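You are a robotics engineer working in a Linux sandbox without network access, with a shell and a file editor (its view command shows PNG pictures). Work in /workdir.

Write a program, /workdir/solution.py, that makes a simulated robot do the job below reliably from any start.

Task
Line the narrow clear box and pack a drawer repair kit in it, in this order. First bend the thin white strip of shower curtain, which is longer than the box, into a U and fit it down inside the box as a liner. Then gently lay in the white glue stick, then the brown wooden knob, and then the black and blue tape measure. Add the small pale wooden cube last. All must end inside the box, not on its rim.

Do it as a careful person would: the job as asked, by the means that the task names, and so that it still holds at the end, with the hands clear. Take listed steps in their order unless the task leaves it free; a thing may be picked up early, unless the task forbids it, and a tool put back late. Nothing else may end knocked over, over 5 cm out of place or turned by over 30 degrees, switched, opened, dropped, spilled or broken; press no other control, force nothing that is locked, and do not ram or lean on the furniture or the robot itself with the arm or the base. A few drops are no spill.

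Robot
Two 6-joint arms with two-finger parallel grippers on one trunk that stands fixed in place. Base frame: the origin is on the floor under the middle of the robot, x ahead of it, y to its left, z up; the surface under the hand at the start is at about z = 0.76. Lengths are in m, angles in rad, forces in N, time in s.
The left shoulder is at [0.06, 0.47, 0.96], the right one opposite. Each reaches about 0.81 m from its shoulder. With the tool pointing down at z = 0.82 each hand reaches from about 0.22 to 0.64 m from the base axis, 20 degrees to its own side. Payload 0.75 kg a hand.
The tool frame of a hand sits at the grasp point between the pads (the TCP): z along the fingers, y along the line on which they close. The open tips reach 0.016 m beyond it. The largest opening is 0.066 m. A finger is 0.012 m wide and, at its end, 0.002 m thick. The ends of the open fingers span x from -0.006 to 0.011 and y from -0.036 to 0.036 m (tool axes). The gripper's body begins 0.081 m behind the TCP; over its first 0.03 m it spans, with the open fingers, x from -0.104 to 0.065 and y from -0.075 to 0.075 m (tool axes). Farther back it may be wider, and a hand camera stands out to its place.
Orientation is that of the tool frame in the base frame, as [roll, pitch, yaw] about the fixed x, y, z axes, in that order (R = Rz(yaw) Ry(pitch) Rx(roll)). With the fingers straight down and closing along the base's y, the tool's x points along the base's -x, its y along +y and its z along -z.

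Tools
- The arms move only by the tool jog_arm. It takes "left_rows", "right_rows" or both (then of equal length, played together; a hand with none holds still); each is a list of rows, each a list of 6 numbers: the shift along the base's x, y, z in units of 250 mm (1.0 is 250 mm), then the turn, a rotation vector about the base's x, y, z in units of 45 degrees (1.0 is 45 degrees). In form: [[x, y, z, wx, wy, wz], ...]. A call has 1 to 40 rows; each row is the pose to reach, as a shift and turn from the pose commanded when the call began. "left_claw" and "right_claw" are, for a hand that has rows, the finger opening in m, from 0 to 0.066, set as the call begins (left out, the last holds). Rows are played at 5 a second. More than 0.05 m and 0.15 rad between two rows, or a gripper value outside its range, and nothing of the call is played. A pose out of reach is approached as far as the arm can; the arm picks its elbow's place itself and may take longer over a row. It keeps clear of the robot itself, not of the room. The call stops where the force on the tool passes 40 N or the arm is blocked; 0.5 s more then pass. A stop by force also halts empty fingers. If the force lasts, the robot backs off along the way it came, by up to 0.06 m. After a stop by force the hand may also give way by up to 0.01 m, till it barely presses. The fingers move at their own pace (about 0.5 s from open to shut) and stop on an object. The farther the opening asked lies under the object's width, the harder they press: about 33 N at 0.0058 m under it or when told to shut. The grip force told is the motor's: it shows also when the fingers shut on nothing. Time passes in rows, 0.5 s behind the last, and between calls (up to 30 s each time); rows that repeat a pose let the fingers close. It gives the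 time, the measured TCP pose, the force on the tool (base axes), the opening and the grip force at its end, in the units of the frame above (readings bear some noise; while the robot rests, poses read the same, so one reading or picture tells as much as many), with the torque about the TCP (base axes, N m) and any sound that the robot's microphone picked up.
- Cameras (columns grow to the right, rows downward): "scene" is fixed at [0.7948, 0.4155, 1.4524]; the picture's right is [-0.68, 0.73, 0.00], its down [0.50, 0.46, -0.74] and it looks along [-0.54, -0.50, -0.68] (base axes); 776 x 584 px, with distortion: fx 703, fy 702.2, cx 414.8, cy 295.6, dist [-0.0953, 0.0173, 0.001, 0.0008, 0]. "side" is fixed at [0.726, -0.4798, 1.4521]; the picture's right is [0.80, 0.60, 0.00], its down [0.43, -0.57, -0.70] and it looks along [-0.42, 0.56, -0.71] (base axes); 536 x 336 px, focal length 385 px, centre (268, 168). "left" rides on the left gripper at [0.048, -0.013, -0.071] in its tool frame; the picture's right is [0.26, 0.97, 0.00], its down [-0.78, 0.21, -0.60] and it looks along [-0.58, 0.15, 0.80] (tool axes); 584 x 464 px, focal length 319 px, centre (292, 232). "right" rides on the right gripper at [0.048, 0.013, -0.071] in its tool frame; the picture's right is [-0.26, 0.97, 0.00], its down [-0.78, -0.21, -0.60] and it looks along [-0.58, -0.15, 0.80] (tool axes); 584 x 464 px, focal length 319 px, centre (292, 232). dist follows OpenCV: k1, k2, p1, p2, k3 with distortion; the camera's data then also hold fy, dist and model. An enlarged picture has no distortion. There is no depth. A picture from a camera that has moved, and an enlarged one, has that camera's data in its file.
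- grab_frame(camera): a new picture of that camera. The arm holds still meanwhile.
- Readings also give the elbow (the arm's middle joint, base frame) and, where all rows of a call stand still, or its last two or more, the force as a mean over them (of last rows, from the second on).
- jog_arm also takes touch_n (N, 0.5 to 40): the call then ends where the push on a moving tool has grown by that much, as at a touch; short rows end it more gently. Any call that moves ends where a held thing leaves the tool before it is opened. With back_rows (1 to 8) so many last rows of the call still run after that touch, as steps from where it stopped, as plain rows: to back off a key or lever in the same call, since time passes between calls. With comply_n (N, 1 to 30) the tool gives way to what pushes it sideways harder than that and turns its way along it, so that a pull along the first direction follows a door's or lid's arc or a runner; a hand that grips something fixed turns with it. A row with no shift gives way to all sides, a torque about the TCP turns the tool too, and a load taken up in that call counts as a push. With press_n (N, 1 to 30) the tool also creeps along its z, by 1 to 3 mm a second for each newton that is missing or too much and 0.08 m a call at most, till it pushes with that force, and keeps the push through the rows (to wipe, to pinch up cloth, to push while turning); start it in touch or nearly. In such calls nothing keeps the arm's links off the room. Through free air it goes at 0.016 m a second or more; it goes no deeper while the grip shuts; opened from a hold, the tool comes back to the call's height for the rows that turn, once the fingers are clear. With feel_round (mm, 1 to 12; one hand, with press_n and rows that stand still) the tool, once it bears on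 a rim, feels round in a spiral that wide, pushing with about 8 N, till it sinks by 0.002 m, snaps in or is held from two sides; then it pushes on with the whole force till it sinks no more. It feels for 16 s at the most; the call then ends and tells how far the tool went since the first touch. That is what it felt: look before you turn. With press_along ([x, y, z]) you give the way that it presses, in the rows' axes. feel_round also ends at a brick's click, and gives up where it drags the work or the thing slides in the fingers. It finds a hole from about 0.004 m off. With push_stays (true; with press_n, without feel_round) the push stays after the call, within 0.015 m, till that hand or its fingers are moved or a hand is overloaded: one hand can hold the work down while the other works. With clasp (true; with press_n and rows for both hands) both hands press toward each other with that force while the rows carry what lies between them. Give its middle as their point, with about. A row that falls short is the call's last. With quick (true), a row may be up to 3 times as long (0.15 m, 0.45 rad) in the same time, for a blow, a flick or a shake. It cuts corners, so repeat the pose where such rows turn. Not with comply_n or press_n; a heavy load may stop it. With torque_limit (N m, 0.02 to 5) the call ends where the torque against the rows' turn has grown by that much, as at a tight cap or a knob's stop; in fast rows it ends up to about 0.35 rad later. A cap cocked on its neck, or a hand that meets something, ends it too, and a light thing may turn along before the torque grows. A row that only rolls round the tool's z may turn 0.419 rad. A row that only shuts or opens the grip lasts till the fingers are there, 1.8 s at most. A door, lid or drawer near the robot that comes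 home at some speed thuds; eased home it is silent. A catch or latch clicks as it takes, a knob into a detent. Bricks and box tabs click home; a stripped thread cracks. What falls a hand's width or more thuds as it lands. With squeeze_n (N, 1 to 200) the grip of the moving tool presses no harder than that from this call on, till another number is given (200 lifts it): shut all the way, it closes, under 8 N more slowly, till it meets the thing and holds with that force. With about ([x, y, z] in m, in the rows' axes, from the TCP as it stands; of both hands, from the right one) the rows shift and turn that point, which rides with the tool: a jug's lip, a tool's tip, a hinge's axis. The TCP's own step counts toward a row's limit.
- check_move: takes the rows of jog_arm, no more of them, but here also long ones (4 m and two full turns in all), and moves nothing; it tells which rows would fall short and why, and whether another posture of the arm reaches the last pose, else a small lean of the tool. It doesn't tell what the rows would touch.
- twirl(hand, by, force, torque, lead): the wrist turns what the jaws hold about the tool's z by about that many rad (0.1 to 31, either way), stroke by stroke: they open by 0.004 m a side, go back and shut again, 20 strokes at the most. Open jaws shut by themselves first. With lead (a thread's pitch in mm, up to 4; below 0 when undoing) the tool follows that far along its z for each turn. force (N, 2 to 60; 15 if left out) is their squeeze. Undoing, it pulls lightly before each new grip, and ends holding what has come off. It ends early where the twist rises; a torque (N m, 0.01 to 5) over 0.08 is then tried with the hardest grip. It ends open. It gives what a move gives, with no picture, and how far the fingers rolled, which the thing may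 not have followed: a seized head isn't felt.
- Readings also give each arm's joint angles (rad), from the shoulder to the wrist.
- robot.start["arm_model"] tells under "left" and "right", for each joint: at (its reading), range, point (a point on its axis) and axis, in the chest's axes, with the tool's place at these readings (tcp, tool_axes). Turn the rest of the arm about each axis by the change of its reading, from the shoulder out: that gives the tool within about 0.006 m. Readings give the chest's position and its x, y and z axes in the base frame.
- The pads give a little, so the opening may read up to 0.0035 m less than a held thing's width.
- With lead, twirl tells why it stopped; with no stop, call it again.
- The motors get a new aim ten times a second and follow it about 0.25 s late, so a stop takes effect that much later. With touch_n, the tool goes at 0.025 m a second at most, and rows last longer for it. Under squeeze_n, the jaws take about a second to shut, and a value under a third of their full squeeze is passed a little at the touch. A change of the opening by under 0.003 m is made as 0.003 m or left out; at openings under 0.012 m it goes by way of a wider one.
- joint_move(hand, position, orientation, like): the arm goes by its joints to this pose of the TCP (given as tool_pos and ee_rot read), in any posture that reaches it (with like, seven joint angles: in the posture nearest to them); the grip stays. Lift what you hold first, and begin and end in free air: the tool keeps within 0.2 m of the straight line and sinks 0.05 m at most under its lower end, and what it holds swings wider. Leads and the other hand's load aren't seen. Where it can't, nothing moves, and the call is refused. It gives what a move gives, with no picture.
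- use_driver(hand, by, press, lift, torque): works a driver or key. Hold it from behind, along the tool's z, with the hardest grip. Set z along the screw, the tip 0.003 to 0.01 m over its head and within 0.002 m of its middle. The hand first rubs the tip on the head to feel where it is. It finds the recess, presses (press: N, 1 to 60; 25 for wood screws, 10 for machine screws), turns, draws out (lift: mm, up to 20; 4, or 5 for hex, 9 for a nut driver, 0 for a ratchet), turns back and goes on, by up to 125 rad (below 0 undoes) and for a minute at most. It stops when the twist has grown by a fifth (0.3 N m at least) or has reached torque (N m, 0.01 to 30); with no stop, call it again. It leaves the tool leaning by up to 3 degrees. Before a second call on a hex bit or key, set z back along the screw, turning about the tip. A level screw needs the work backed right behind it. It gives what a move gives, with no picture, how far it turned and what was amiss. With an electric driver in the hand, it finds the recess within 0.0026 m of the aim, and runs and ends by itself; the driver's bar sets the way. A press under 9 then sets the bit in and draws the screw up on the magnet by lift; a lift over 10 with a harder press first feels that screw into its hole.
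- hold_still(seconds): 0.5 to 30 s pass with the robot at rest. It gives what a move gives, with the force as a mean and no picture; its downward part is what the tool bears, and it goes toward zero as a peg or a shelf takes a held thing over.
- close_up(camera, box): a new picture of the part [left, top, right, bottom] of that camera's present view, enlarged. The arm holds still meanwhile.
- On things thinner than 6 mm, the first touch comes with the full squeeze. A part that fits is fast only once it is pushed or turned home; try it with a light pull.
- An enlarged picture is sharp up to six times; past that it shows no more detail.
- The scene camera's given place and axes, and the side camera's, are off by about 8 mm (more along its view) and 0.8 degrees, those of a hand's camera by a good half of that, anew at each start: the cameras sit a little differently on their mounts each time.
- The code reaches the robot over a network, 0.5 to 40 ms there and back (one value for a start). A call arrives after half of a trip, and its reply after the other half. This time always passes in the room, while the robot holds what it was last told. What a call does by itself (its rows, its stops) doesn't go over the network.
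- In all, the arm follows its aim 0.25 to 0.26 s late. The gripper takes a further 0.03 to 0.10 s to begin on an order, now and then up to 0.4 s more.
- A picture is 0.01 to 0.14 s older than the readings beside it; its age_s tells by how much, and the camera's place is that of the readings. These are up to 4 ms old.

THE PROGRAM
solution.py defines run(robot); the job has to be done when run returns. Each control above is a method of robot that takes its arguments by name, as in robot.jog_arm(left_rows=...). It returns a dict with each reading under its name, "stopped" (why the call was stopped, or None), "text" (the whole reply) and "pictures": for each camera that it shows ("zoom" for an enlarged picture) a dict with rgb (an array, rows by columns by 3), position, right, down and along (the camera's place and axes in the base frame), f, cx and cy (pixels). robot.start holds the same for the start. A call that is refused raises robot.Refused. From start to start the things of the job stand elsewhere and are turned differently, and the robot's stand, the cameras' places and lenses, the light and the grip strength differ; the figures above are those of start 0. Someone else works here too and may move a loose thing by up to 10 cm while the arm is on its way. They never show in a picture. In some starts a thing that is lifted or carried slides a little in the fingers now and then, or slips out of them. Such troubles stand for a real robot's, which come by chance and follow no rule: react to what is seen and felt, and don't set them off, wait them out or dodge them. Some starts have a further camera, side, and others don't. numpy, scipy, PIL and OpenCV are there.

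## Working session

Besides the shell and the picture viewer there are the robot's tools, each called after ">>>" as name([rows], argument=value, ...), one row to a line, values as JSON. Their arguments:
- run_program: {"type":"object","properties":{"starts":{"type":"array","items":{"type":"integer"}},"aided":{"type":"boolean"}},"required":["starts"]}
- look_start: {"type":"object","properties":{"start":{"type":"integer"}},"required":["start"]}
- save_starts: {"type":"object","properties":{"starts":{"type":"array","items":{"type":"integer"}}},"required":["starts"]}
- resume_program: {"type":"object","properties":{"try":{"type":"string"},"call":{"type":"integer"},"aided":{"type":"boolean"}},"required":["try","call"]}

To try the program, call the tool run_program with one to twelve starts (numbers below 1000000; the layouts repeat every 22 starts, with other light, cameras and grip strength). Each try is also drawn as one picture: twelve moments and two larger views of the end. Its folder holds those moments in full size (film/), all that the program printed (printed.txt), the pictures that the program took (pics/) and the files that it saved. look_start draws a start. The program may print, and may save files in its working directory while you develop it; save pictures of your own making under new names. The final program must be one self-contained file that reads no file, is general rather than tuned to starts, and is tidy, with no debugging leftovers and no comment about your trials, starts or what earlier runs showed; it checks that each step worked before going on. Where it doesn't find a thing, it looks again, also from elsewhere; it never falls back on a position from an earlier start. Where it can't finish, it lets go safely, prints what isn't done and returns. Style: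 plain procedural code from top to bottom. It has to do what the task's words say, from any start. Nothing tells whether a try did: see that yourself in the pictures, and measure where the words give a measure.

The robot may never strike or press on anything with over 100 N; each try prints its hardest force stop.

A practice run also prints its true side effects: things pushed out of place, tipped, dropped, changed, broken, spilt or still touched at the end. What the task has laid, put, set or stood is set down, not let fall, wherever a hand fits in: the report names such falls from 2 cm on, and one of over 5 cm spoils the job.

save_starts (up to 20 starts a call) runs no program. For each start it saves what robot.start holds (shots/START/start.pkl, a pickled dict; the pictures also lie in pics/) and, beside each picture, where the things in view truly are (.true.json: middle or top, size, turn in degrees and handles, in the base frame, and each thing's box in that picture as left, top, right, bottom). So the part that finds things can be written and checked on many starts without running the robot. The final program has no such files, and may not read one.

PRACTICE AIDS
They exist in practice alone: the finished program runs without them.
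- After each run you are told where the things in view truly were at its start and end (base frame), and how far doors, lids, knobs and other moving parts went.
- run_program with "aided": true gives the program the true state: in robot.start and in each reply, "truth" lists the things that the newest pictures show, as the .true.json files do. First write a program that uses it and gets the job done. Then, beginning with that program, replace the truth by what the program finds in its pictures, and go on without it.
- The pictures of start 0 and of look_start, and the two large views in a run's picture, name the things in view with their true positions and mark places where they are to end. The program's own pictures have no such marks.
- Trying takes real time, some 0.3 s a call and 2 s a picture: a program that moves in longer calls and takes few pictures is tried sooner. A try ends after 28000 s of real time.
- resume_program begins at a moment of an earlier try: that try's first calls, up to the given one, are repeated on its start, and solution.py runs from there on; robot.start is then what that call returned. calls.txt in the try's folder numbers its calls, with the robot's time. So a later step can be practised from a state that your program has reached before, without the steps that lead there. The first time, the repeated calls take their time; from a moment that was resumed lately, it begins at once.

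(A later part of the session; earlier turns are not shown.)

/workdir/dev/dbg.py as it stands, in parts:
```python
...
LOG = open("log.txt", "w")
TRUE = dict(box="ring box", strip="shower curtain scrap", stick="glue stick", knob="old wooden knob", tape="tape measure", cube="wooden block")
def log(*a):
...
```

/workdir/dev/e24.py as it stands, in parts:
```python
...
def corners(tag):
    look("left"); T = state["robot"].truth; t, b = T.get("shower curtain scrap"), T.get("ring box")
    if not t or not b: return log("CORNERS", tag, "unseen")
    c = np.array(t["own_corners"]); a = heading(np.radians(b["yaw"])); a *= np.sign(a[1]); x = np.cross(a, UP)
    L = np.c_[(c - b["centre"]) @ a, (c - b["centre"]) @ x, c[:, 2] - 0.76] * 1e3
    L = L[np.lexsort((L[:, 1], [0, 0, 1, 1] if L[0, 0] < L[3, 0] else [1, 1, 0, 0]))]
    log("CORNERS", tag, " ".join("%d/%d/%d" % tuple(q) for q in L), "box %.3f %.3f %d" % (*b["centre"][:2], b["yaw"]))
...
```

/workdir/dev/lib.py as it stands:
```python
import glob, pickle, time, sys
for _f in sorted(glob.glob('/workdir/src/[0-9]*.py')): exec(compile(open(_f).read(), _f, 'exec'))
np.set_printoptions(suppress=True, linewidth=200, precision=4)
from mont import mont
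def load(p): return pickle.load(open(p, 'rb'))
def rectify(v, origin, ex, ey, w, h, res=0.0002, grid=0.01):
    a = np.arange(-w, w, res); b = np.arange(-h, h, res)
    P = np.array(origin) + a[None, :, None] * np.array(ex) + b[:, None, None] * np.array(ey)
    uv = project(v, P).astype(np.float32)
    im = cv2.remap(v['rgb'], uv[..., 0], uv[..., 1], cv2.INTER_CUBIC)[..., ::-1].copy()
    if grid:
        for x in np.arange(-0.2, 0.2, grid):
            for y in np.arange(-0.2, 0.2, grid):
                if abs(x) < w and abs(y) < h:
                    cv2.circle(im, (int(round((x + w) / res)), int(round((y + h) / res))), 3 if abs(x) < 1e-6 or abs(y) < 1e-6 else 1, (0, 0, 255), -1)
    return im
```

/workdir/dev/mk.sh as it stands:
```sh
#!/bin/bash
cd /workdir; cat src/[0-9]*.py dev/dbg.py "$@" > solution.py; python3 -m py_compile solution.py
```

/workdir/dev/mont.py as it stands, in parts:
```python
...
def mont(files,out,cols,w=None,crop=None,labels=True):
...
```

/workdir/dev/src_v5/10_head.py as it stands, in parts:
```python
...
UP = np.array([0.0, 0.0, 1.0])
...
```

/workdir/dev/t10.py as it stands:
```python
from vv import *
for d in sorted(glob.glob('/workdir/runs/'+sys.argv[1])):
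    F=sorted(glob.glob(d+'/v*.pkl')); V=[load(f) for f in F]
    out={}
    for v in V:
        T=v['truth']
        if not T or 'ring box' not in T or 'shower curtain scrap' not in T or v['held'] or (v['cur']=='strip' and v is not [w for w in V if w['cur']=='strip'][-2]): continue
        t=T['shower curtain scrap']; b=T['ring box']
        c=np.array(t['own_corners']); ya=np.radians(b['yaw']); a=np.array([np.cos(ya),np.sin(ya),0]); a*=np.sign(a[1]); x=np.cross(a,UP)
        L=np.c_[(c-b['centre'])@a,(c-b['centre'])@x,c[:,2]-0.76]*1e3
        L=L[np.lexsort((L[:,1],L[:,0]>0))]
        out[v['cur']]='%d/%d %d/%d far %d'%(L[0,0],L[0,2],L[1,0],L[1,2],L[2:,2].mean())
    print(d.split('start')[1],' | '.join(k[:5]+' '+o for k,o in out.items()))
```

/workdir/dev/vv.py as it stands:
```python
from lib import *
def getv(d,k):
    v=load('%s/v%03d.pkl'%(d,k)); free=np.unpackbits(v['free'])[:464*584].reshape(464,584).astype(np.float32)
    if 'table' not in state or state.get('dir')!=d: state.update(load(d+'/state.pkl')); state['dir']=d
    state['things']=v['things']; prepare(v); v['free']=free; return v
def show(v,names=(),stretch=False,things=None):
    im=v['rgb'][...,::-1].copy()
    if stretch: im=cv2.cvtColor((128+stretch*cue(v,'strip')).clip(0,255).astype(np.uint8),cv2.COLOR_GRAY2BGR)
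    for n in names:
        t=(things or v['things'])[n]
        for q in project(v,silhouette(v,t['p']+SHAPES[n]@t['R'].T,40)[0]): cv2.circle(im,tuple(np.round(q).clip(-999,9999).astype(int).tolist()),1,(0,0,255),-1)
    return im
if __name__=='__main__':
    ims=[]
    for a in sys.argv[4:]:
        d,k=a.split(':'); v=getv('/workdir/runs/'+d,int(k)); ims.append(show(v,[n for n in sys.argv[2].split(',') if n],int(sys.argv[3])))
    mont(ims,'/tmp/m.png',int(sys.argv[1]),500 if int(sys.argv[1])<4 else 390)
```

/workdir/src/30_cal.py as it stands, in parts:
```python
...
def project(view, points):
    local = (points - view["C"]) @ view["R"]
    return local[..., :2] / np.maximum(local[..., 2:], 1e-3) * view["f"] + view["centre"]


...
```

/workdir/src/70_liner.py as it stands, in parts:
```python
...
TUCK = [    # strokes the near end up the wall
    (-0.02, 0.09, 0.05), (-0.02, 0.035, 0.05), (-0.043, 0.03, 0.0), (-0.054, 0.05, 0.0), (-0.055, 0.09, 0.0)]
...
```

View /workdir/runs/053_start156/film.png

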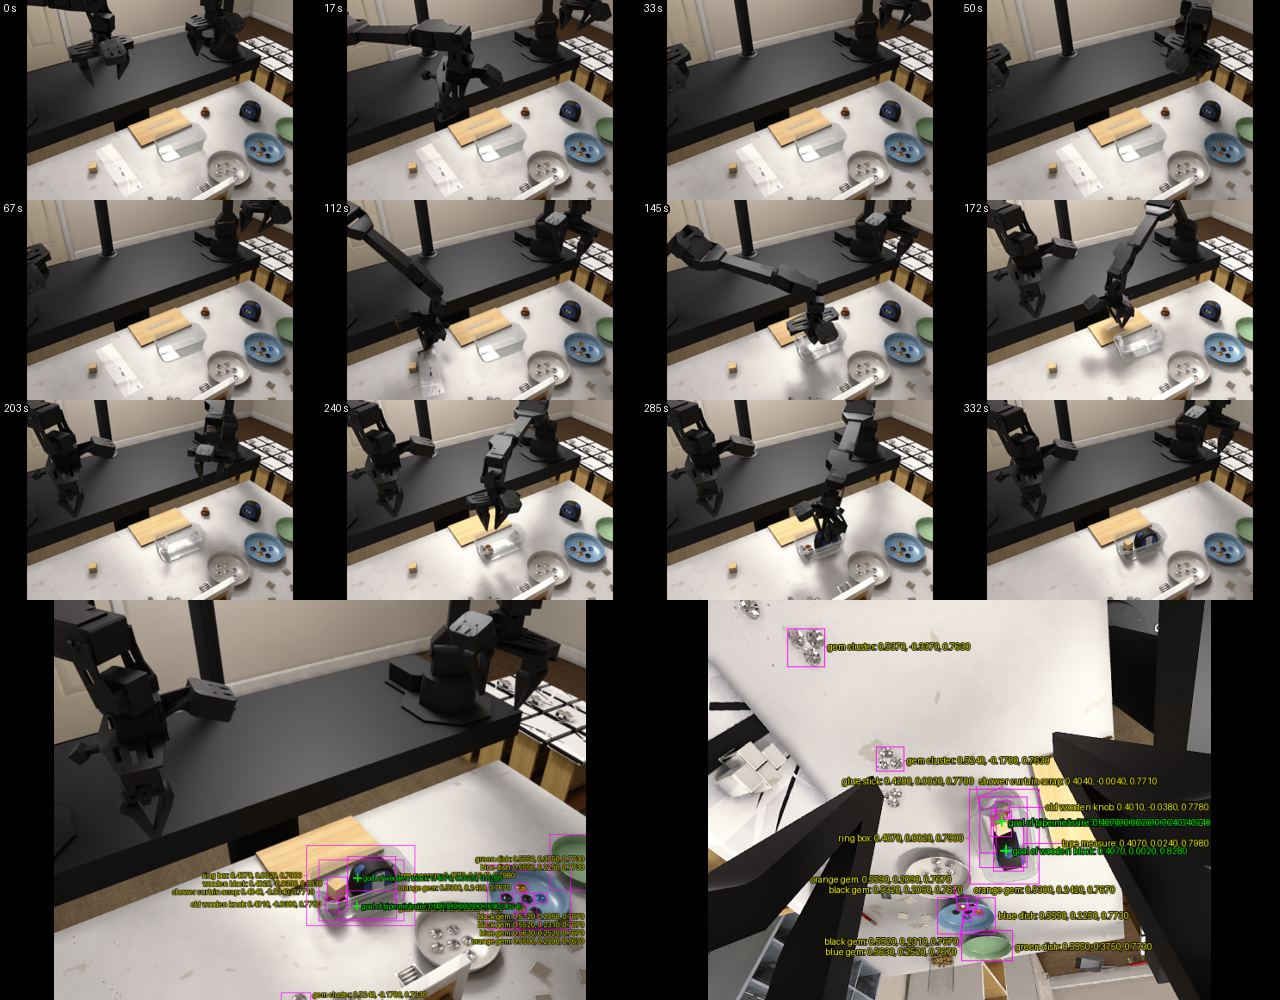

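```bash
cd /workdir/dev; cat > t40.py <<'E'
from vv import *
ims=[]
for a in sys.argv[1:]:
    d,k=a.split(':'); v=getv('/workdir/runs/'+d,int(k)); b=v['things']['box']; al=b['R'][:,0]*np.sign(b['R'][1,0])
    c=b['p']-0.035*al+0.03*UP; u=project(v,c); r=int(0.07*v['f']/np.linalg.norm(v['C']-c)); im=v['rgb'][...,::-1].copy()
    M=np.array([[195/r,0,195-u[0]*195/r],[0,195/r,195-u[1]*195/r]]); im=cv2.warpAffine(im,M,(390,390),flags=cv2.INTER_CUBIC)
    lo,hi=np.percentile(im,[25,99.5]); im=((im-lo*0.8)/(hi-lo*0.8)*255).clip(0,255).astype(np.uint8)
    T=v['truth']
    if T and 'shower curtain scrap' in T:
        off=b['p']-np.array(T['ring box']['centre'])*[1,1,0]-0.76*UP
        for q in project(v,np.array(T['shower curtain scrap']['own_corners'])+off): cv2.circle(im,tuple((M@np.r_[q,1]).astype(int).tolist()),4,(0,0,255),1)
    cv2.putText(im,a[9:],(5,15),0,0.5,(0,0,255)); ims.append(im)
mont(ims,'/tmp/m.png',4,390)
E
grep "look" ../runs/053_start160/log.txt | cut -c1-130 | sed -n 5,20p; OMP_NUM_THREADS=1 python3 t40.py 053_start156:{5,6,10,11,13,14,15,16} 053_start160:{6,7,11,12}
```

```text
  look 5 l  box [0.4, 0.0, 0.79] y-90.0 t0 strip [0.393, 0.025, 0.812] top 0.834
  look 6 r  box [0.4, 0.0, 0.79] y-90.0 t0 strip [0.396, -0.004, 0.782] top 0.824
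  look 7 l  box [0.4, 0.0, 0.79] y-90.0 t0 strip [0.396, -0.004, 0.782] top 0.824
  look 8 l  box [0.4, 0.0, 0.79] y-90.0 t0 stick [0.28, 0.0, 0.774] y0.0 t90
  look 9 r  box [0.4, 0.0, 0.79] y-90.0 t0 stick [0.403, 0.002, 0.842] y171.0 t90
  look 10 l  box [0.4, 0.0, 0.79] y-90.0 t0 stick [0.403, 0.002, 0.842] y170.0 t90
  look 11 l  box [0.4, 0.0, 0.79] y-90.0 t0 stick [0.385, 0.0, 0.77] y180.0 t90
  look 12 r  box [0.4, 0.0, 0.79] y-90.0 t0 stick [0.385, 0.0, 0.77] y180.0 t90
  look 13 l  box [0.4, 0.0, 0.79] y-90.0 t0 knob [0.268, 0.176, 0.773] y-113.0 t0
  look 14 r  box [0.4, 0.0, 0.79] y-90.0 t0 knob [0.409, -0.032, 0.857] y-29.0 t9
  look 15 l  box [0.4, 0.0, 0.79] y-90.0 t0 knob [0.409, -0.032, 0.857] y-29.0 t9
  look 16 l  box [0.4, 0.0, 0.79] y-90.0 t0 knob [0.407, -0.04, 0.778] y-30.0 t0
  look 17 r  box [0.4, 0.0, 0.79] y-90.0 t0 knob [0.407, -0.04, 0.778] y-30.0 t0
  look 18 l  box [0.4, 0.0, 0.79] y-90.0 t0 tape [0.416, 0.237, 0.793] y65.0 t1
  look 19 r  box [0.4, 0.0, 0.79] y-90.0 t0 tape [0.404, 0.02, 0.867] y89.0 t0
  look 20 l  box [0.4, 0.0, 0.79] y-90.0 t0 tape [0.404, 0.021, 0.867] y89.0 t0
```

View /tmp/m.png

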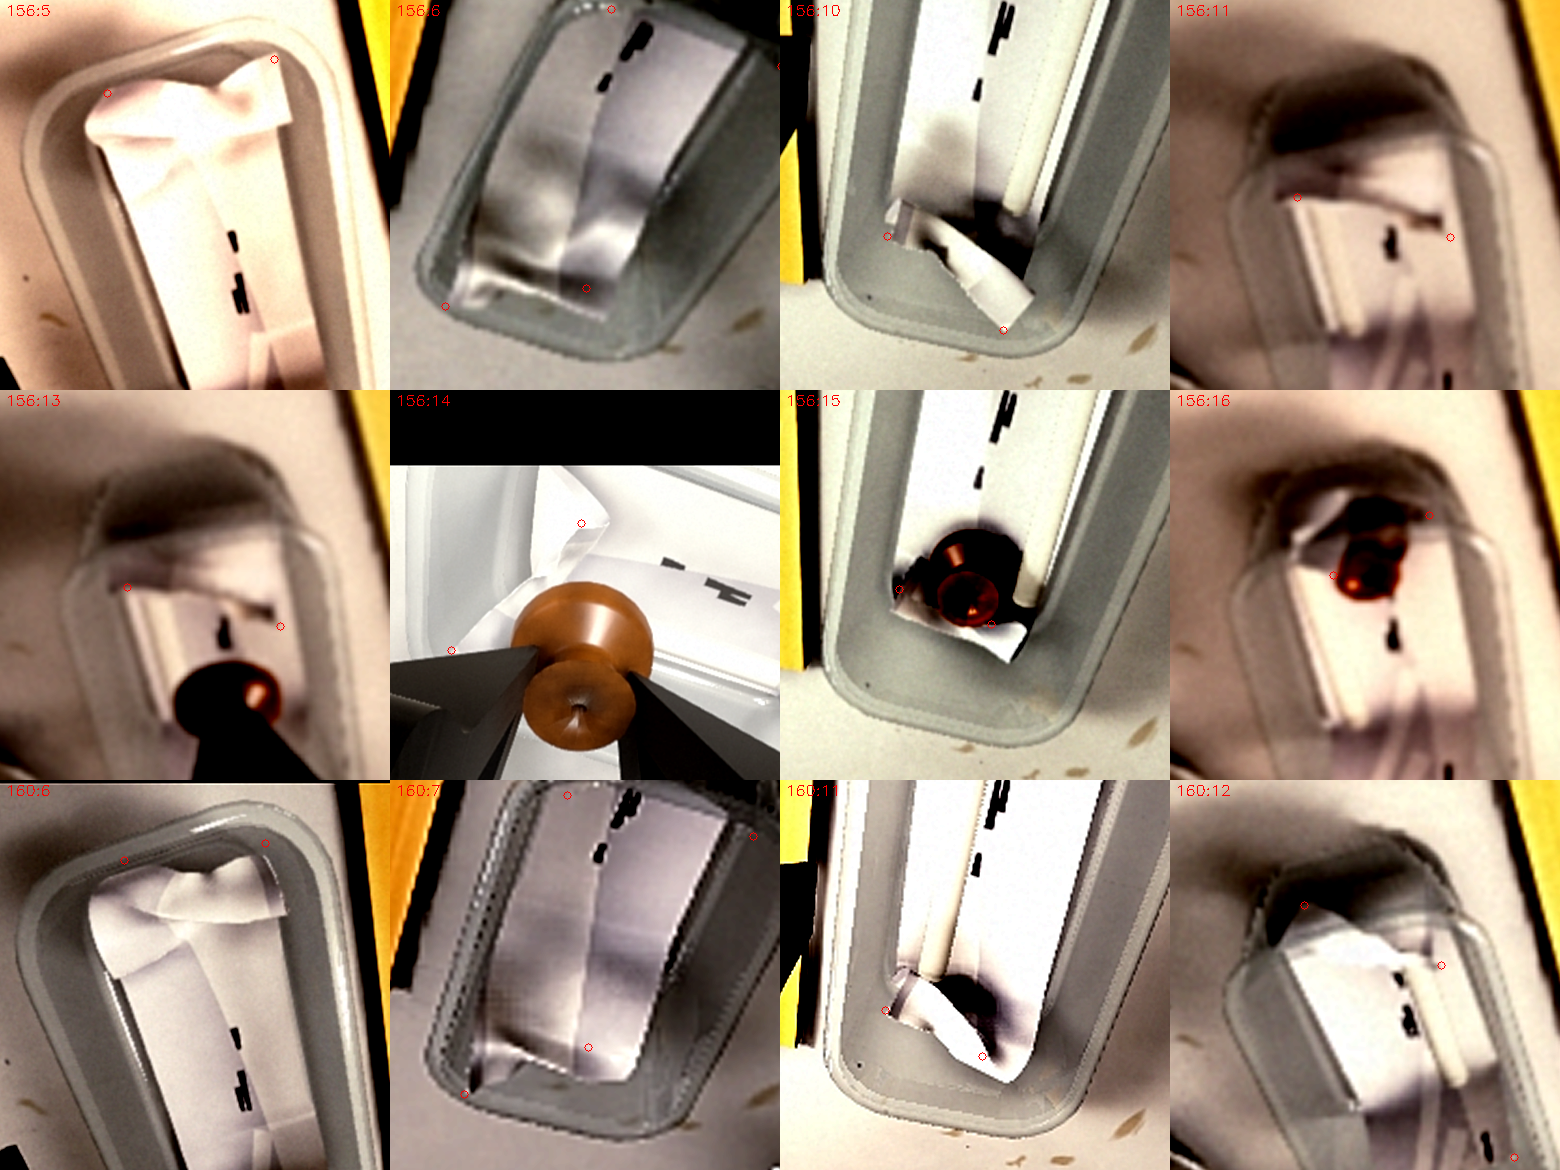

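```bash
cd /workdir/dev; for r in 049 048 044 043; do echo $r; OMP_NUM_THREADS=1 python3 t10.py "$r*" | cut -c1-140; done; ls e2*.py; cat e26.py e27.py 2>/dev/null | head -80
```

```text
049
130 strip -71/56 -65/50 far 59 | stick -73/52 -61/44 far 53 | knob -71/51 -63/43 far 53 | tape -71/51 -63/44 far 47 | cube -71/51 -63/44 far
131 strip -73/64 -70/36 far 48 | stick -55/65 -71/37 far 41 | knob -69/57 -68/30 far 41 | tape -68/56 -68/32 far 40 | cube -67/56 -69/33 far
132 strip -67/58 -67/52 far 55 | stick -64/52 -68/47 far 46 | knob -64/52 -60/45 far 47 | tape -63/52 -59/46 far 46 | cube -63/52 -59/46 far
133 strip -69/56 -67/53 far 56 | stick -67/52 -67/51 far 46 | knob -72/50 -63/45 far 47 | tape -73/50 -62/44 far 47 | cube -73/50 -62/44 far
134 strip -59/47 -74/60 far 55 | stick -57/45 -73/54 far 49 | knob -63/38 -72/54 far 49 | tape -63/38 -71/54 far 46 | cube -63/37 -71/54 far
135 strip -61/58 -75/61 far 53 | stick -66/52 -71/57 far 47 | knob -66/53 -72/57 far 46 | tape -67/50 -70/57 far 45 | cube -67/50 -70/57 far
136 strip -66/59 -68/54 far 58 | stick -69/57 -64/49 far 47 | knob -68/55 -65/49 far 47 | tape -68/56 -65/52 far 40 | cube -68/56 -65/52 far
137 strip -71/63 -72/37 far 43 | stick -53/65 -72/40 far 37 | knob -70/62 -68/57 far 37 | tape -69/62 -69/57 far 32 | cube -69/62 -68/56 far
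138 strip -74/67 -60/64 far 41 | stick -67/62 -60/60 far 37 | knob -67/61 -68/59 far 37 | tape -68/61 -66/59 far 33 | cube -68/61 -65/59 far
139 strip -77/63 -67/61 far 48 | stick -77/63 -61/55 far 43 | knob -72/58 -67/52 far 43 | tape -71/58 -67/52 far 41 | cube -71/58 -67/52 far
140 strip -76/65 -71/35 far 36 | stick -72/63 -72/36 far 32 | knob -67/61 -72/36 far 33 | tape -67/61 -71/36 far 30 | cube -67/61 -71/36 far
141 strip -66/64 -73/49 far 33 | stick -66/63 -73/48 far 31 | knob -76/63 -70/44 far 30 | tape -75/62 -69/43 far 30 | cube -76/63 -70/45 far
048
120 tape -175/0 -116/0 far 0
121 tape -192/0 -252/0 far 0
122 tape -179/0 -119/0 far 0
123 tape -178/0 -238/0 far 0
124 tape -195/0 -136/0 far 0
125 tape -162/0 -221/0 far 0
126 tape -231/0 -289/0 far 0
127 tape -178/0 -238/0 far 0
128 tape -179/0 -239/0 far 0
129 tape -178/0 -238/0 far 0
044
110 strip -63/48 -73/60 far 55
112 strip -70/62 -69/55 far 51
113 strip -74/65 -69/33 far 42
114 strip -73/66 -71/33 far 46
116 strip -72/61 -67/31 far 53
73 strip -70/61 -70/31 far 51
043
109 strip -69/61 -69/57 far 53 | stick -73/57 -62/51 far 46 | knob -73/55 -63/51 far 46 | tape -72/55 -63/51 far 46 | cube -72/55 -63/51 far
110 strip -57/60 -74/58 far 53 | stick -61/46 -74/52 far 52 | knob -67/48 -69/52 far 51 | tape -69/48 -67/51 far 47 | cube -70/48 -66/51 far
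111 strip -72/65 -69/59 far 51 | stick -62/58 -74/54 far 45 | knob -72/55 -63/45 far 45 | tape -73/55 -62/45 far 42 | cube -73/55 -62/44 far
112 strip -52/56 -74/60 far 51 | stick -46/51 -67/58 far 48 | knob -49/18 -47/40 far 47 | tape -49/19 -47/40 far 42 | cube -49/18 -40/31 far
113 strip -41/57 -70/61 far 43 | stick -21/37 -44/59 far 40 | knob -13/6 -21/20 far 40 | tape -12/6 -21/20 far 37 | cube -12/6 -22/21 far 37
114 strip -60/45 -74/58 far 58 | stick -59/46 -69/55 far 49 | knob -62/45 -68/56 far 49 | tape -60/47 -67/52 far 45 | cube -58/45 -65/51 far
115 strip -60/51 -73/54 far 61 | stick -68/48 -58/48 far 54 | knob -68/48 -66/46 far 55 | tape -68/48 -66/46 far 48 | cube -68/48 -66/46 far
116 strip -76/65 -71/38 far 41 | stick -75/65 -71/37 far 33 | knob -73/59 -68/30 far 34 | tape -73/59 -68/30 far 34 | cube -72/59 -68/31 far
117 strip -62/45 -66/59 far 60 | stick -63/43 -58/52 far 55 | knob -64/42 -65/51 far 55 | tape -63/40 -66/51 far 52 | cube -63/40 -65/51 far
118 strip -74/62 -65/56 far 52 | stick -68/56 -70/50 far 44 | knob -71/56 -68/49 far 44 | tape -70/55 -67/49 far 44 | cube -70/55 -67/49 far
73 strip -74/62 -68/35 far 31 | stick -75/61 -68/29 far 29 | knob -78/69 -69/27 far 29 | tape -77/68 -69/28 far 28 | cube -77/68 -69/27 far 
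98 strip -66/60 -72/57 far 56 | stick -70/57 -65/51 far 47 | knob -69/56 -65/51 far 47 | tape -69/56 -65/51 far 47
e2.py
e20.py
e21.py
e22.py
e23.py
e24.py
e25.py
e26.py
e27.py
e28.py

import re
S = int(re.findall(r"start(\d+)", os.getcwd())[-1])
def main(robot):
    state.update(robot=robot, reply=robot.start, things={}, packed=[], tried=[], held=None, layout=(-1, 1))
    for hand in HANDS: state[hand] = make_arm(robot.start, hand)
    look_over_table(); CUR[0] = "tape"
    things = state["things"]; t = things["tape"]
    def free(s): 
        pts = np.array([t["p"] + s * d * t["R"][:, 1] + a * t["R"][:, 0] + 0.015 * UP for d in (0.03, 0.06, 0.09) for a in (-0.03, 0, 0.03)])
        return clearance(pts, {k: v for k, v in things.items() if k != "tape"}) - 0.1 * max(0, pts[:, 0].max() - 0.49) - 0.1 * max(0, 0.23 - pts[:, 0].min()) + 0.0001 * s * (S % 2 - 0.5)
    s = max((1, -1), key=free); way = s * t["R"][:, 1]
    R = min((tool_axes(np.arctan2(way[1], way[0]) + k * np.pi / 2) for k in range(4)), key=lambda R: strain("left", t["p"] + 0.1 * UP, R))
    stand_by("right", t["p"])
    travel("left", *at_tips(t["p"] - 0.035 * way + 0.13 * UP, R), claw=0.0)
    go("left", *at_tips(t["p"] - 0.035 * way + 0.055 * UP, R), within=0.002)
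    go("left", *at_tips(t["p"] + 0.02 * way + 0.055 * UP, R), step=0.015)
    search("tape"); log("FALLEN", fallen("tape", things))
    try: pack("tape"); log("OK packed")
    except Trouble as e: log("OK not", e)
_run = main
def main(robot):
    state.update(pickle.load(open("/workdir/runs/049_start135/state_cube.pkl", "rb")))
    state.update(robot=robot, reply=robot.start, tried=[], held=None)
    for h in HANDS: state[h]["play"] = np.zeros(6); state[h]["error"] = np.zeros(12)
    hand = "right"; out = []
    origin, axes = tool_pose(hand)
    rng = np.random.default_rng(0)
    while len(out) < 700:
        tips = np.array([rng.uniform(0.19, 0.36), rng.uniform(-0.55, -0.1), 0.76 + rng.uniform(0.003, 0.06)])
        yaw, lean = rng.uniform(-np.pi, np.pi), rng.uniform(-0.4, 1.1)
        R = tool_axes(yaw, lean); p = tips - R @ TIP
        q = posture(hand, p, R)
        if q is None: continue
        rows = [np.r_[(p + 0.13 * UP - origin) / 0.25, turn_of(R @ axes.T) / (np.pi / 4)].tolist(), np.r_[(p - origin) / 0.25, turn_of(R @ axes.T) / (np.pi / 4)].tolist()]
        r = robot.check_move(right_rows=rows)
        out.append((p, R, yaw, lean, q, r["text"]))
    dump("reach.pkl", out)
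_run = main
```

```bash
cd /workdir/dev; cat > e29.py <<'E'

TUCK[:] = [(-0.02, 0.09, 0.05), (-0.02, 0.042, 0.05), (-0.054, 0.04, 0.0), (-0.047, 0.018, 0.0), (-0.025, 0.025, 0.0), (-0.025, 0.09, 0.0)]
E
./mk.sh dev/e29.py; sed -n '/INSPECT/q;/SKEW_ON_RIM/,$p' ../runs/053_start156/log.txt | tail -12 | cut -c1-140
```

```text
  fit box [4] [0.4023 0.0038 0.7584] y83.0 moved [0. 0. 0.] clear 0.90 seen 0.73
  fit box [4] [0.4023 0.0038 0.7584] y83.0 moved [0. 0. 0.] clear 0.90 seen 0.73
SKEW_ON_RIM -> (np.float64(0.006000000000000047), np.float32(0.99998635))
  move r [ 0.398 -0.034  0.044] err [-0.4 -1.7 -0.6] 0.3 F [-10. -16.   1.] gap 0.0014 #98 
  move r [ 0.395 -0.053  0.052] err [ 0.2 -0.6  1.5] 0.5 F [-0.  1.  3.] gap 0.0014 #100 
  grip r 0.0120 gap 0.0124 #101
  move r [ 0.395 -0.054  0.092] err [ 0.4  1.8 -1.6] 0.4 F [-0.  1. -8.] gap 0.0124 #102 
  move r [ 0.4   -0.016  0.09 ] err [ 1.9  1.5 -0.2] 0.3 F [-17. -20.  -1.] gap 0.0 #104 
  move r [ 0.4   -0.016  0.035] err [-1.3 -2.3  1.4] 0.2 F [2. 4. 4.] gap 0.0 #105 
  move r [ 0.397 -0.039  0.03 ] err [0.7 1.  2.7] 0.4 F [15. 19. -6.] gap 0.0 #106 
  move r [ 0.396 -0.05   0.05 ] err [-0.8  0.8  0.6] 0.2 F [13. 18. -5.] gap 0.0 #107 
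  move r [ 0.396 -0.051  0.09 ] err [1.6 0.9 1.7] 0.3 F [ 7. 10. -4.] gap 0.0 #108 
```

>>> run_program(starts=[156,160,162,131,137,140,113,112], aided=true)

```text
start 156: the program ran to its end; ended at 363 s after 297 calls; force stops 0; side effects: none; picture: runs/054_start156/film.png
truly, at the start (base frame, m): shower curtain scrap middle [0.37, -0.2, 0.761], its own corners [[0.264, -0.178, 0.76], [0.268, -0.238, 0.76], [0.476, -0.222, 0.76], [0.472, -0.162, 0.76]], 100% lying open; ring box top [0.407, 0.002, 0.764], turned -97.0 degrees; glue stick middle [0.28, 0.0, 0.774], turned 0.0 degrees; old wooden knob middle [0.307, 0.18, 0.773], turned 177.0 degrees; tape measure middle [0.407, 0.311, 0.793], turned 20.0 degrees; wooden block middle [0.342, -0.266, 0.772], turned 161.0 degrees; ring box middle [0.407, 0.002, 0.79], turned -97.0 degrees; trial board middle [0.28, 0.0, 0.764], turned -90.0 degrees; gem cluster middle [0.524, -0.178, 0.763], turned -15.0 degrees; black gem middle [0.532, 0.205, 0.767], turned 67.0 degrees; clear gem middle [0.536, 0.088, 0.767], turned 155.0 degrees; clear gem middle [0.528, 0.063, 0.767], turned -137.0 degrees; orange gem middle [0.53, 0.242, 0.767], turned 91.0 degrees; white dish middle [0.555, 0.075, 0.773], turned -90.0 degrees; blue dish middle [0.555, 0.225, 0.773], turned -90.0 degrees; black gem middle [0.552, 0.231, 0.767], turned -136.0 degrees
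truly, at the end (base frame, m): shower curtain scrap middle [0.404, 0.003, 0.775], its own corners [[0.377, -0.065, 0.811], [0.423, -0.065, 0.803], [0.44, 0.062, 0.806], [0.386, 0.07, 0.807]], 69% lying open; ring box top [0.405, 0.003, 0.764], turned -96.0 degrees; glue stick middle [0.424, 0.0, 0.77], turned -5.0 degrees; old wooden knob middle [0.397, -0.033, 0.778], turned -138.0 degrees; tape measure middle [0.402, 0.028, 0.798], turned -97.0 degrees; wooden block middle [0.398, -0.033, 0.803], turned 84.0 degrees; ring box middle [0.405, 0.003, 0.79], turned -96.0 degrees; orange gem middle [0.53, 0.242, 0.767], turned 91.0 degrees; black gem middle [0.532, 0.205, 0.767], turned 67.0 degrees; gem cluster middle [0.537, -0.337, 0.763], turned 40.0 degrees; gem cluster middle [0.524, -0.178, 0.763], turned -15.0 degrees; black gem middle [0.552, 0.231, 0.767], turned -136.0 degrees; blue dish middle [0.555, 0.225, 0.773], turned -90.0 degrees; blue gem middle [0.563, 0.252, 0.767], turned -90.0 degrees; orange gem middle [0.559, 0.209, 0.767], turned -83.0 degrees; green dish middle [0.555, 0.375, 0.773], turned -90.0 degrees

start 160: the program ran to its end; ended at 339 s after 292 calls; force stops 0; side effects: none; picture: runs/054_start160/film.png
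truly, at the start (base frame, m): shower curtain scrap middle [0.37, -0.2, 0.761], its own corners [[0.264, -0.178, 0.76], [0.268, -0.238, 0.76], [0.476, -0.222, 0.76], [0.472, -0.162, 0.76]], 100% lying open; ring box top [0.4, 0.0, 0.764], turned -90.0 degrees; glue stick middle [0.28, 0.0, 0.774], turned 0.0 degrees; old wooden knob middle [0.268, 0.176, 0.773], turned -113.0 degrees; tape measure middle [0.416, 0.237, 0.793], turned 65.0 degrees; wooden block middle [0.339, -0.269, 0.772], turned 163.0 degrees; ring box middle [0.4, 0.0, 0.79], turned -90.0 degrees; trial board middle [0.28, 0.0, 0.764], turned -90.0 degrees; clear gem middle [0.528, 0.063, 0.767], turned -137.0 degrees; clear gem middle [0.536, 0.088, 0.767], turned 154.0 degrees; black gem middle [0.532, 0.205, 0.767], turned 67.0 degrees; orange gem middle [0.53, 0.242, 0.767], turned 91.0 degrees; white dish middle [0.555, 0.075, 0.773], turned -90.0 degrees; clear gem middle [0.549, 0.047, 0.767], turned -8.0 degrees; clear gem middle [0.557, 0.071, 0.767], turned -133.0 degrees; clear gem middle [0.564, 0.093, 0.767], turned -67.0 degrees
truly, at the end (base frame, m): shower curtain scrap middle [0.401, -0.004, 0.776], its own corners [[0.38, -0.072, 0.814], [0.427, -0.064, 0.809], [0.428, 0.061, 0.803], [0.374, 0.067, 0.802]], 69% lying open; ring box top [0.399, 0.0, 0.764], turned -89.0 degrees; glue stick middle [0.379, 0.001, 0.77], turned 1.0 degrees; old wooden knob middle [0.403, -0.037, 0.778], turned -32.0 degrees; tape measure middle [0.402, 0.022, 0.798], turned 92.0 degrees; wooden block middle [0.403, -0.035, 0.803], turned 152.0 degrees; ring box middle [0.399, 0.0, 0.79], turned -89.0 degrees; orange gem middle [0.53, 0.242, 0.767], turned 91.0 degrees; black gem middle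 [0.532, 0.205, 0.767], turned 67.0 degrees; black gem middle [0.552, 0.231, 0.767], turned -136.0 degrees; blue dish middle [0.555, 0.225, 0.773], turned -90.0 degrees; gem cluster middle [0.537, -0.337, 0.763], turned 40.0 degrees; gem cluster middle [0.524, -0.178, 0.763], turned -15.0 degrees; blue gem middle [0.563, 0.252, 0.767], turned -90.0 degrees; orange gem middle [0.559, 0.209, 0.767], turned -83.0 degrees; green dish middle [0.555, 0.375, 0.773], turned -90.0 degrees

start 162: the program ran to its end; ended at 337 s after 283 calls; force stops 0; side effects: none; picture: runs/054_start162/film.png
truly, at the start (base frame, m): shower curtain scrap middle [0.37, -0.2, 0.761], its own corners [[0.264, -0.178, 0.76], [0.268, -0.238, 0.76], [0.476, -0.222, 0.76], [0.472, -0.162, 0.76]], 100% lying open; ring box top [0.408, -0.045, 0.764], turned 100.0 degrees; glue stick middle [0.28, 0.0, 0.774], turned 0.0 degrees; old wooden knob middle [0.315, 0.176, 0.773], turned 58.0 degrees; tape measure middle [0.443, 0.179, 0.793], turned -78.0 degrees; wooden block middle [0.354, -0.292, 0.772], turned 98.0 degrees; ring box middle [0.408, -0.045, 0.79], turned 100.0 degrees; trial board middle [0.28, 0.0, 0.764], turned -90.0 degrees; gem cluster middle [0.524, -0.178, 0.763], turned -15.0 degrees; gem cluster middle [0.537, -0.337, 0.763], turned 40.0 degrees; clear gem middle [0.528, 0.063, 0.767], turned -137.0 degrees; clear gem middle [0.536, 0.088, 0.767], turned 154.0 degrees; black gem middle [0.532, 0.205, 0.767], turned 67.0 degrees; gem cluster middle [0.552, -0.116, 0.763], turned -70.0 degrees; white dish middle [0.555, 0.075, 0.773], turned -90.0 degrees; clear gem middle [0.549, 0.047, 0.767], turned -8.0 degrees
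truly, at the end (base frame, m): shower curtain scrap middle [0.408, -0.047, 0.775], its own corners [[0.389, -0.111, 0.808], [0.438, -0.113, 0.802], [0.428, 0.019, 0.803], [0.373, 0.017, 0.806]], 69% lying open; ring box top [0.408, -0.045, 0.764], turned 100.0 degrees; glue stick middle [0.39, -0.05, 0.77], turned -167.0 degrees; old wooden knob middle [0.42, -0.079, 0.778], turned 133.0 degrees; tape measure middle [0.405, -0.02, 0.798], turned -77.0 degrees; wooden block middle [0.42, -0.078, 0.803], turned 100.0 degrees; ring box middle [0.408, -0.045, 0.79], turned 100.0 degrees; orange gem middle [0.53, 0.242, 0.767], turned 91.0 degrees; gem cluster middle [0.537, -0.337, 0.763], turned 40.0 degrees; black gem middle [0.532, 0.205, 0.767], turned 67.0 degrees; black gem middle [0.552, 0.231, 0.767], turned -136.0 degrees; blue dish middle [0.555, 0.225, 0.773], turned -90.0 degrees; orange gem middle [0.559, 0.209, 0.767], turned -83.0 degrees; blue gem middle [0.563, 0.252, 0.767], turned -90.0 degrees; gem cluster middle [0.524, -0.178, 0.763], turned -15.0 degrees; gem cluster middle [0.562, -0.396, 0.763], turned -82.0 degrees

start 131: the program ran to its end; ended at 349 s after 293 calls; force stops 0; side effects: none; picture: runs/054_start131/film.png
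truly, at the start (base frame, m): shower curtain scrap middle [0.37, -0.2, 0.761], its own corners [[0.264, -0.178, 0.76], [0.268, -0.238, 0.76], [0.476, -0.222, 0.76], [0.472, -0.162, 0.76]], 100% lying open; ring box top [0.424, -0.019, 0.764], turned 97.0 degrees; glue stick middle [0.28, 0.0, 0.774], turned 0.0 degrees; old wooden knob middle [0.459, 0.112, 0.773], turned -105.0 degrees; tape measure middle [0.445, 0.201, 0.793], turned -79.0 degrees; wooden block middle [0.444, -0.358, 0.772], turned 120.0 degrees; ring box middle [0.424, -0.019, 0.79], turned 97.0 degrees; trial board middle [0.28, 0.0, 0.764], turned -90.0 degrees; gem cluster middle [0.524, -0.178, 0.763], turned -15.0 degrees; gem cluster middle [0.552, -0.116, 0.763], turned -70.0 degrees; gem cluster middle [0.537, -0.337, 0.763], turned 40.0 degrees; clear gem middle [0.528, 0.063, 0.767], turned -137.0 degrees; clear gem middle [0.536, 0.088, 0.767], turned 154.0 degrees; black gem middle [0.532, 0.205, 0.767], turned 67.0 degrees; white dish middle [0.555, 0.075, 0.773], turned -90.0 degrees; gem cluster middle [0.562, -0.396, 0.763], turned -82.0 degrees
truly, at the end (base frame, m): shower curtain scrap middle [0.421, -0.019, 0.775], its own corners [[0.409, -0.089, 0.808], [0.451, -0.089, 0.806], [0.444, 0.046, 0.806], [0.389, 0.043, 0.813]], 70% lying open; ring box top [0.423, -0.019, 0.764], turned 98.0 degrees; glue stick middle [0.443, -0.012, 0.77], turned 8.0 degrees; old wooden knob middle [0.426, -0.058, 0.778], turned -56.0 degrees; tape measure middle [0.417, 0.002, 0.798], turned -80.0 degrees; wooden block middle [0.429, -0.052, 0.803], turned 147.0 degrees; ring box middle [0.423, -0.019, 0.79], turned 98.0 degrees; orange gem middle [0.53, 0.242, 0.767], turned 91.0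 degrees; black gem middle [0.532, 0.205, 0.767], turned 67.0 degrees; black gem middle [0.552, 0.231, 0.767], turned -136.0 degrees; blue dish middle [0.555, 0.225, 0.773], turned -90.0 degrees; gem cluster middle [0.537, -0.337, 0.763], turned 40.0 degrees; blue gem middle [0.563, 0.252, 0.767], turned -90.0 degrees; orange gem middle [0.559, 0.209, 0.767], turned -83.0 degrees; gem cluster middle [0.524, -0.178, 0.763], turned -15.0 degrees; black gem middle [0.579, 0.223, 0.767], turned 165.0 degrees

start 137: the program ran to its end; ended at 379 s after 315 calls; force stops 0; side effects: none; picture: runs/054_start137/film.png
truly, at the start (base frame, m): shower curtain scrap middle [0.37, -0.2, 0.761], its own corners [[0.264, -0.178, 0.76], [0.268, -0.238, 0.76], [0.476, -0.222, 0.76], [0.472, -0.162, 0.76]], 100% lying open; ring box top [0.412, -0.018, 0.764], turned 98.0 degrees; glue stick middle [0.28, 0.0, 0.774], turned 0.0 degrees; old wooden knob middle [0.256, 0.269, 0.773], turned -5.0 degrees; tape measure middle [0.416, 0.145, 0.793], turned 153.0 degrees; wooden block middle [0.296, -0.331, 0.772], turned -88.0 degrees; ring box middle [0.412, -0.018, 0.79], turned 98.0 degrees; trial board middle [0.28, 0.0, 0.764], turned -90.0 degrees; gem cluster middle [0.524, -0.178, 0.763], turned -15.0 degrees; gem cluster middle [0.552, -0.116, 0.763], turned -70.0 degrees; clear gem middle [0.528, 0.063, 0.767], turned -137.0 degrees; clear gem middle [0.536, 0.088, 0.767], turned 155.0 degrees; black gem middle [0.532, 0.205, 0.767], turned 67.0 degrees; gem cluster middle [0.537, -0.337, 0.763], turned 40.0 degrees; white dish middle [0.555, 0.075, 0.773], turned -90.0 degrees; orange gem middle [0.53, 0.242, 0.767], turned 91.0 degrees
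truly, at the end (base frame, m): shower curtain scrap middle [0.409, -0.014, 0.775], its own corners [[0.404, -0.092, 0.803], [0.44, -0.08, 0.769], [0.429, 0.051, 0.815], [0.374, 0.041, 0.817]], 71% lying open; ring box top [0.412, -0.018, 0.764], turned 98.0 degrees; glue stick middle [0.429, -0.01, 0.77], turned 9.0 degrees; old wooden knob middle [0.414, -0.054, 0.778], turned 71.0 degrees; tape measure middle [0.405, 0.005, 0.798], turned 99.0 degrees; wooden block middle [0.414, -0.055, 0.803], turned 7.0 degrees; ring box middle [0.412, -0.018, 0.79], turned 98.0 degrees; orange gem middle [0.53, 0.242, 0.767], turned 91.0 degrees; black gem middle [0.532, 0.205, 0.767], turned 67.0 degrees; gem cluster middle [0.537, -0.337, 0.763], turned 40.0 degrees; black gem middle [0.552, 0.231, 0.767], turned -136.0 degrees; blue dish middle [0.555, 0.225, 0.773], turned -90.0 degrees; gem cluster middle [0.524, -0.178, 0.763], turned -15.0 degrees; blue gem middle [0.563, 0.252, 0.767], turned -90.0 degrees; orange gem middle [0.559, 0.209, 0.767], turned -83.0 degrees; black gem middle [0.579, 0.223, 0.767], turned 165.0 degrees

start 140: the program ran to its end; ended at 353 s after 299 calls; force stops 0; side effects: none; picture: runs/054_start140/film.png
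truly, at the start (base frame, m): shower curtain scrap middle [0.37, -0.2, 0.761], its own corners [[0.264, -0.178, 0.76], [0.268, -0.238, 0.76], [0.476, -0.222, 0.76], [0.472, -0.162, 0.76]], 100% lying open; ring box top [0.408, -0.045, 0.764], turned 100.0 degrees; glue stick middle [0.28, 0.0, 0.774], turned 0.0 degrees; old wooden knob middle [0.315, 0.176, 0.773], turned 58.0 degrees; tape measure middle [0.443, 0.179, 0.793], turned -78.0 degrees; wooden block middle [0.354, -0.292, 0.772], turned 98.0 degrees; ring box middle [0.408, -0.045, 0.79], turned 100.0 degrees; trial board middle [0.28, 0.0, 0.764], turned -90.0 degrees; clear gem middle [0.528, 0.063, 0.767], turned -137.0 degrees; clear gem middle [0.536, 0.088, 0.767], turned 155.0 degrees; gem cluster middle [0.524, -0.178, 0.763], turned -15.0 degrees; clear gem middle [0.549, 0.047, 0.767], turned -8.0 degrees; white dish middle [0.555, 0.075, 0.773], turned -90.0 degrees; clear gem middle [0.557, 0.071, 0.767], turned -133.0 degrees; black gem middle [0.532, 0.205, 0.767], turned 67.0 degrees; clear gem middle [0.564, 0.093, 0.767], turned -67.0 degrees
truly, at the end (base frame, m): shower curtain scrap middle [0.41, -0.044, 0.775], its own corners [[0.395, -0.111, 0.806], [0.443, -0.105, 0.805], [0.428, 0.02, 0.81], [0.374, 0.018, 0.811]], 68% lying open; ring box top [0.408, -0.045, 0.764], turned 99.0 degrees; glue stick middle [0.386, -0.048, 0.77], turned 11.0 degrees; old wooden knob middle [0.42, -0.082, 0.778], turned 127.0 degrees; tape measure middle [0.408, -0.023, 0.798], turned -76.0 degrees; wooden block middle [0.416, -0.079, 0.803], turned -172.0 degrees; ring box middle [0.408, -0.045, 0.79], turned 99.0 degrees; gem cluster middle [0.537, -0.337, 0.763], turned 40.0 degrees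; orange gem middle [0.53, 0.242, 0.767], turned 91.0 degrees; black gem middle [0.532, 0.205, 0.767], turned 67.0 degrees; black gem middle [0.552, 0.231, 0.767], turned -136.0 degrees; blue dish middle [0.555, 0.225, 0.773], turned -90.0 degrees; blue gem middle [0.563, 0.252, 0.767], turned -90.0 degrees; orange gem middle [0.559, 0.209, 0.767], turned -83.0 degrees; gem cluster middle [0.524, -0.178, 0.763], turned -15.0 degrees; gem cluster middle [0.562, -0.395, 0.763], turned -82.0 degrees

start 113: the program ran to its end; ended at 580 s after 381 calls; force stops 0; side effects: none; picture: runs/054_start113/film.png
truly, at the start (base frame, m): shower curtain scrap middle [0.37, -0.2, 0.761], its own corners [[0.264, -0.178, 0.76], [0.268, -0.238, 0.76], [0.476, -0.222, 0.76], [0.472, -0.162, 0.76]], 100% lying open; ring box top [0.404, 0.019, 0.764], turned 97.0 degrees; glue stick middle [0.28, 0.0, 0.774], turned 0.0 degrees; old wooden knob middle [0.393, 0.16, 0.773], turned 146.0 degrees; tape measure middle [0.322, 0.232, 0.793], turned -104.0 degrees; wooden block middle [0.235, -0.369, 0.772], turned 129.0 degrees; ring box middle [0.404, 0.019, 0.79], turned 97.0 degrees; trial board middle [0.28, 0.0, 0.764], turned -90.0 degrees; gem cluster middle [0.524, -0.178, 0.763], turned -15.0 degrees; gem cluster middle [0.552, -0.116, 0.763], turned -70.0 degrees; gem cluster middle [0.537, -0.337, 0.763], turned 40.0 degrees; clear gem middle [0.528, 0.063, 0.767], turned -137.0 degrees; clear gem middle [0.549, 0.047, 0.767], turned -8.0 degrees; clear gem middle [0.536, 0.088, 0.767], turned 155.0 degrees; white dish middle [0.555, 0.075, 0.773], turned -90.0 degrees; clear gem middle [0.557, 0.071, 0.767], turned -133.0 degrees
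truly, at the end (base frame, m): shower curtain scrap middle [0.407, 0.011, 0.776], its own corners [[0.39, -0.053, 0.819], [0.429, -0.05, 0.787], [0.427, 0.081, 0.799], [0.374, 0.082, 0.791]], 69% lying open; ring box top [0.404, 0.019, 0.764], turned 97.0 degrees; glue stick middle [0.427, 0.025, 0.77], turned 13.0 degrees; old wooden knob middle [0.41, -0.02, 0.778], turned -162.0 degrees; tape measure middle [0.393, 0.041, 0.801], turned -82.0 degrees; wooden block middle [0.41, -0.018, 0.803], turned 98.0 degrees; ring box middle [0.404, 0.019, 0.79], turned 97.0 degrees; gem cluster middle [0.524, -0.178, 0.763], turned -15.0 degrees; orange gem middle [0.53, 0.242, 0.767], turned 91.0 degrees; gem cluster middle [0.537, -0.337, 0.763], turned 40.0 degrees; black gem middle [0.532, 0.205, 0.767], turned 67.0 degrees; black gem middle [0.552, 0.231, 0.767], turned -136.0 degrees; blue dish middle [0.555, 0.225, 0.773], turned -90.0 degrees; blue gem middle [0.563, 0.252, 0.767], turned -90.0 degrees; green dish middle [0.555, 0.375, 0.773], turned -90.0 degrees; orange gem middle [0.559, 0.209, 0.767], turned -83.0 degrees

start 112: the program ran to its end; ended at 158 s after 110 calls; force stops 0; side effects: none; picture: runs/054_start112/film.png
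truly, at the start (base frame, m): shower curtain scrap middle [0.37, -0.2, 0.761], its own corners [[0.264, -0.178, 0.76], [0.268, -0.238, 0.76], [0.476, -0.222, 0.76], [0.472, -0.162, 0.76]], 100% lying open; ring box top [0.407, 0.002, 0.764], turned -97.0 degrees; glue stick middle [0.28, 0.0, 0.774], turned 0.0 degrees; old wooden knob middle [0.307, 0.18, 0.773], turned 177.0 degrees; tape measure middle [0.407, 0.311, 0.793], turned 20.0 degrees; wooden block middle [0.342, -0.266, 0.772], turned 161.0 degrees; ring box middle [0.407, 0.002, 0.79], turned -97.0 degrees; black gem middle [0.532, 0.205, 0.767], turned 67.0 degrees; trial board middle [0.28, 0.0, 0.764], turned -90.0 degrees; orange gem middle [0.53, 0.242, 0.767], turned 91.0 degrees; blue dish middle [0.555, 0.225, 0.773], turned -90.0 degrees; black gem middle [0.552, 0.231, 0.767], turned -136.0 degrees; orange gem middle [0.559, 0.209, 0.767], turned -83.0 degrees; clear gem middle [0.536, 0.088, 0.767], turned 155.0 degrees; blue gem middle [0.563, 0.252, 0.767], turned -90.0 degrees; clear gem middle [0.528, 0.063, 0.767], turned -137.0 degrees
truly, at the end (base frame, m): shower curtain scrap middle [0.355, -0.18, 0.761], its own corners [[0.256, -0.171, 0.766], [0.256, -0.217, 0.76], [0.462, -0.194, 0.76], [0.453, -0.135, 0.76]], 100% lying open; ring box top [0.407, 0.002, 0.764], turned -97.0 degrees; glue stick middle [0.28, 0.0, 0.774], turned 0.0 degrees; old wooden knob middle [0.307, 0.18, 0.773], turned 177.0 degrees; tape measure middle [0.407, 0.311, 0.793], turned 20.0 degrees; wooden block middle [0.342, -0.266, 0.772], turned 161.0 degrees; ring box middle [0.407, 0.002, 0.79], turned -97.0 degrees; trial board middle [0.28, 0.0, 0.764], turned -90.0 degrees; gem cluster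 middle [0.524, -0.178, 0.763], turned -15.0 degrees; orange gem middle [0.53, 0.242, 0.767], turned 91.0 degrees; black gem middle [0.532, 0.205, 0.767], turned 67.0 degrees; black gem middle [0.552, 0.231, 0.767], turned -136.0 degrees; blue dish middle [0.555, 0.225, 0.773], turned -90.0 degrees; blue gem middle [0.563, 0.252, 0.767], turned -90.0 degrees; gem cluster middle [0.552, -0.116, 0.763], turned -70.0 degrees; orange gem middle [0.559, 0.209, 0.767], turned -83.0 degrees
```

```bash
cd /workdir/dev; OMP_NUM_THREADS=1 python3 t10.py '054*'
```

```text
112 strip -196/0 -255/0 far 0
113 strip -69/60 -71/28 far 43 | stick -66/60 -71/30 far 38 | knob -71/59 -71/25 far 37 | tape -69/58 -71/27 far 35 | cube -69/58 -71/27 far 35
131 strip -67/52 -73/52 far 55 | stick -68/52 -71/51 far 50 | knob -67/48 -72/46 far 50 | tape -67/48 -73/46 far 49 | cube -67/48 -73/46 far 49
137 strip -67/48 -69/15 far 64 | stick -72/44 -66/10 far 58 | knob -72/43 -65/9 far 58 | tape -72/43 -65/9 far 55 | cube -72/43 -65/9 far 55
140 strip -63/52 -73/49 far 58 | stick -62/45 -71/48 far 55 | knob -64/45 -64/45 far 55 | tape -63/46 -65/45 far 50 | cube -63/46 -64/45 far 50
156 strip -68/55 -69/50 far 58 | stick -71/52 -64/45 far 54 | knob -71/52 -65/44 far 54 | tape -70/51 -65/43 far 46 | cube -70/51 -65/43 far 46
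160 strip -70/59 -69/47 far 52 | stick -68/54 -66/49 far 46 | knob -70/54 -65/50 far 46 | tape -71/53 -64/49 far 42 | cube -71/53 -64/49 far 42
162 strip -67/60 -72/39 far 56 | stick -61/49 -72/42 far 53 | knob -61/49 -72/42 far 53 | tape -61/48 -72/42 far 44 | cube -61/48 -72/42 far 44
```

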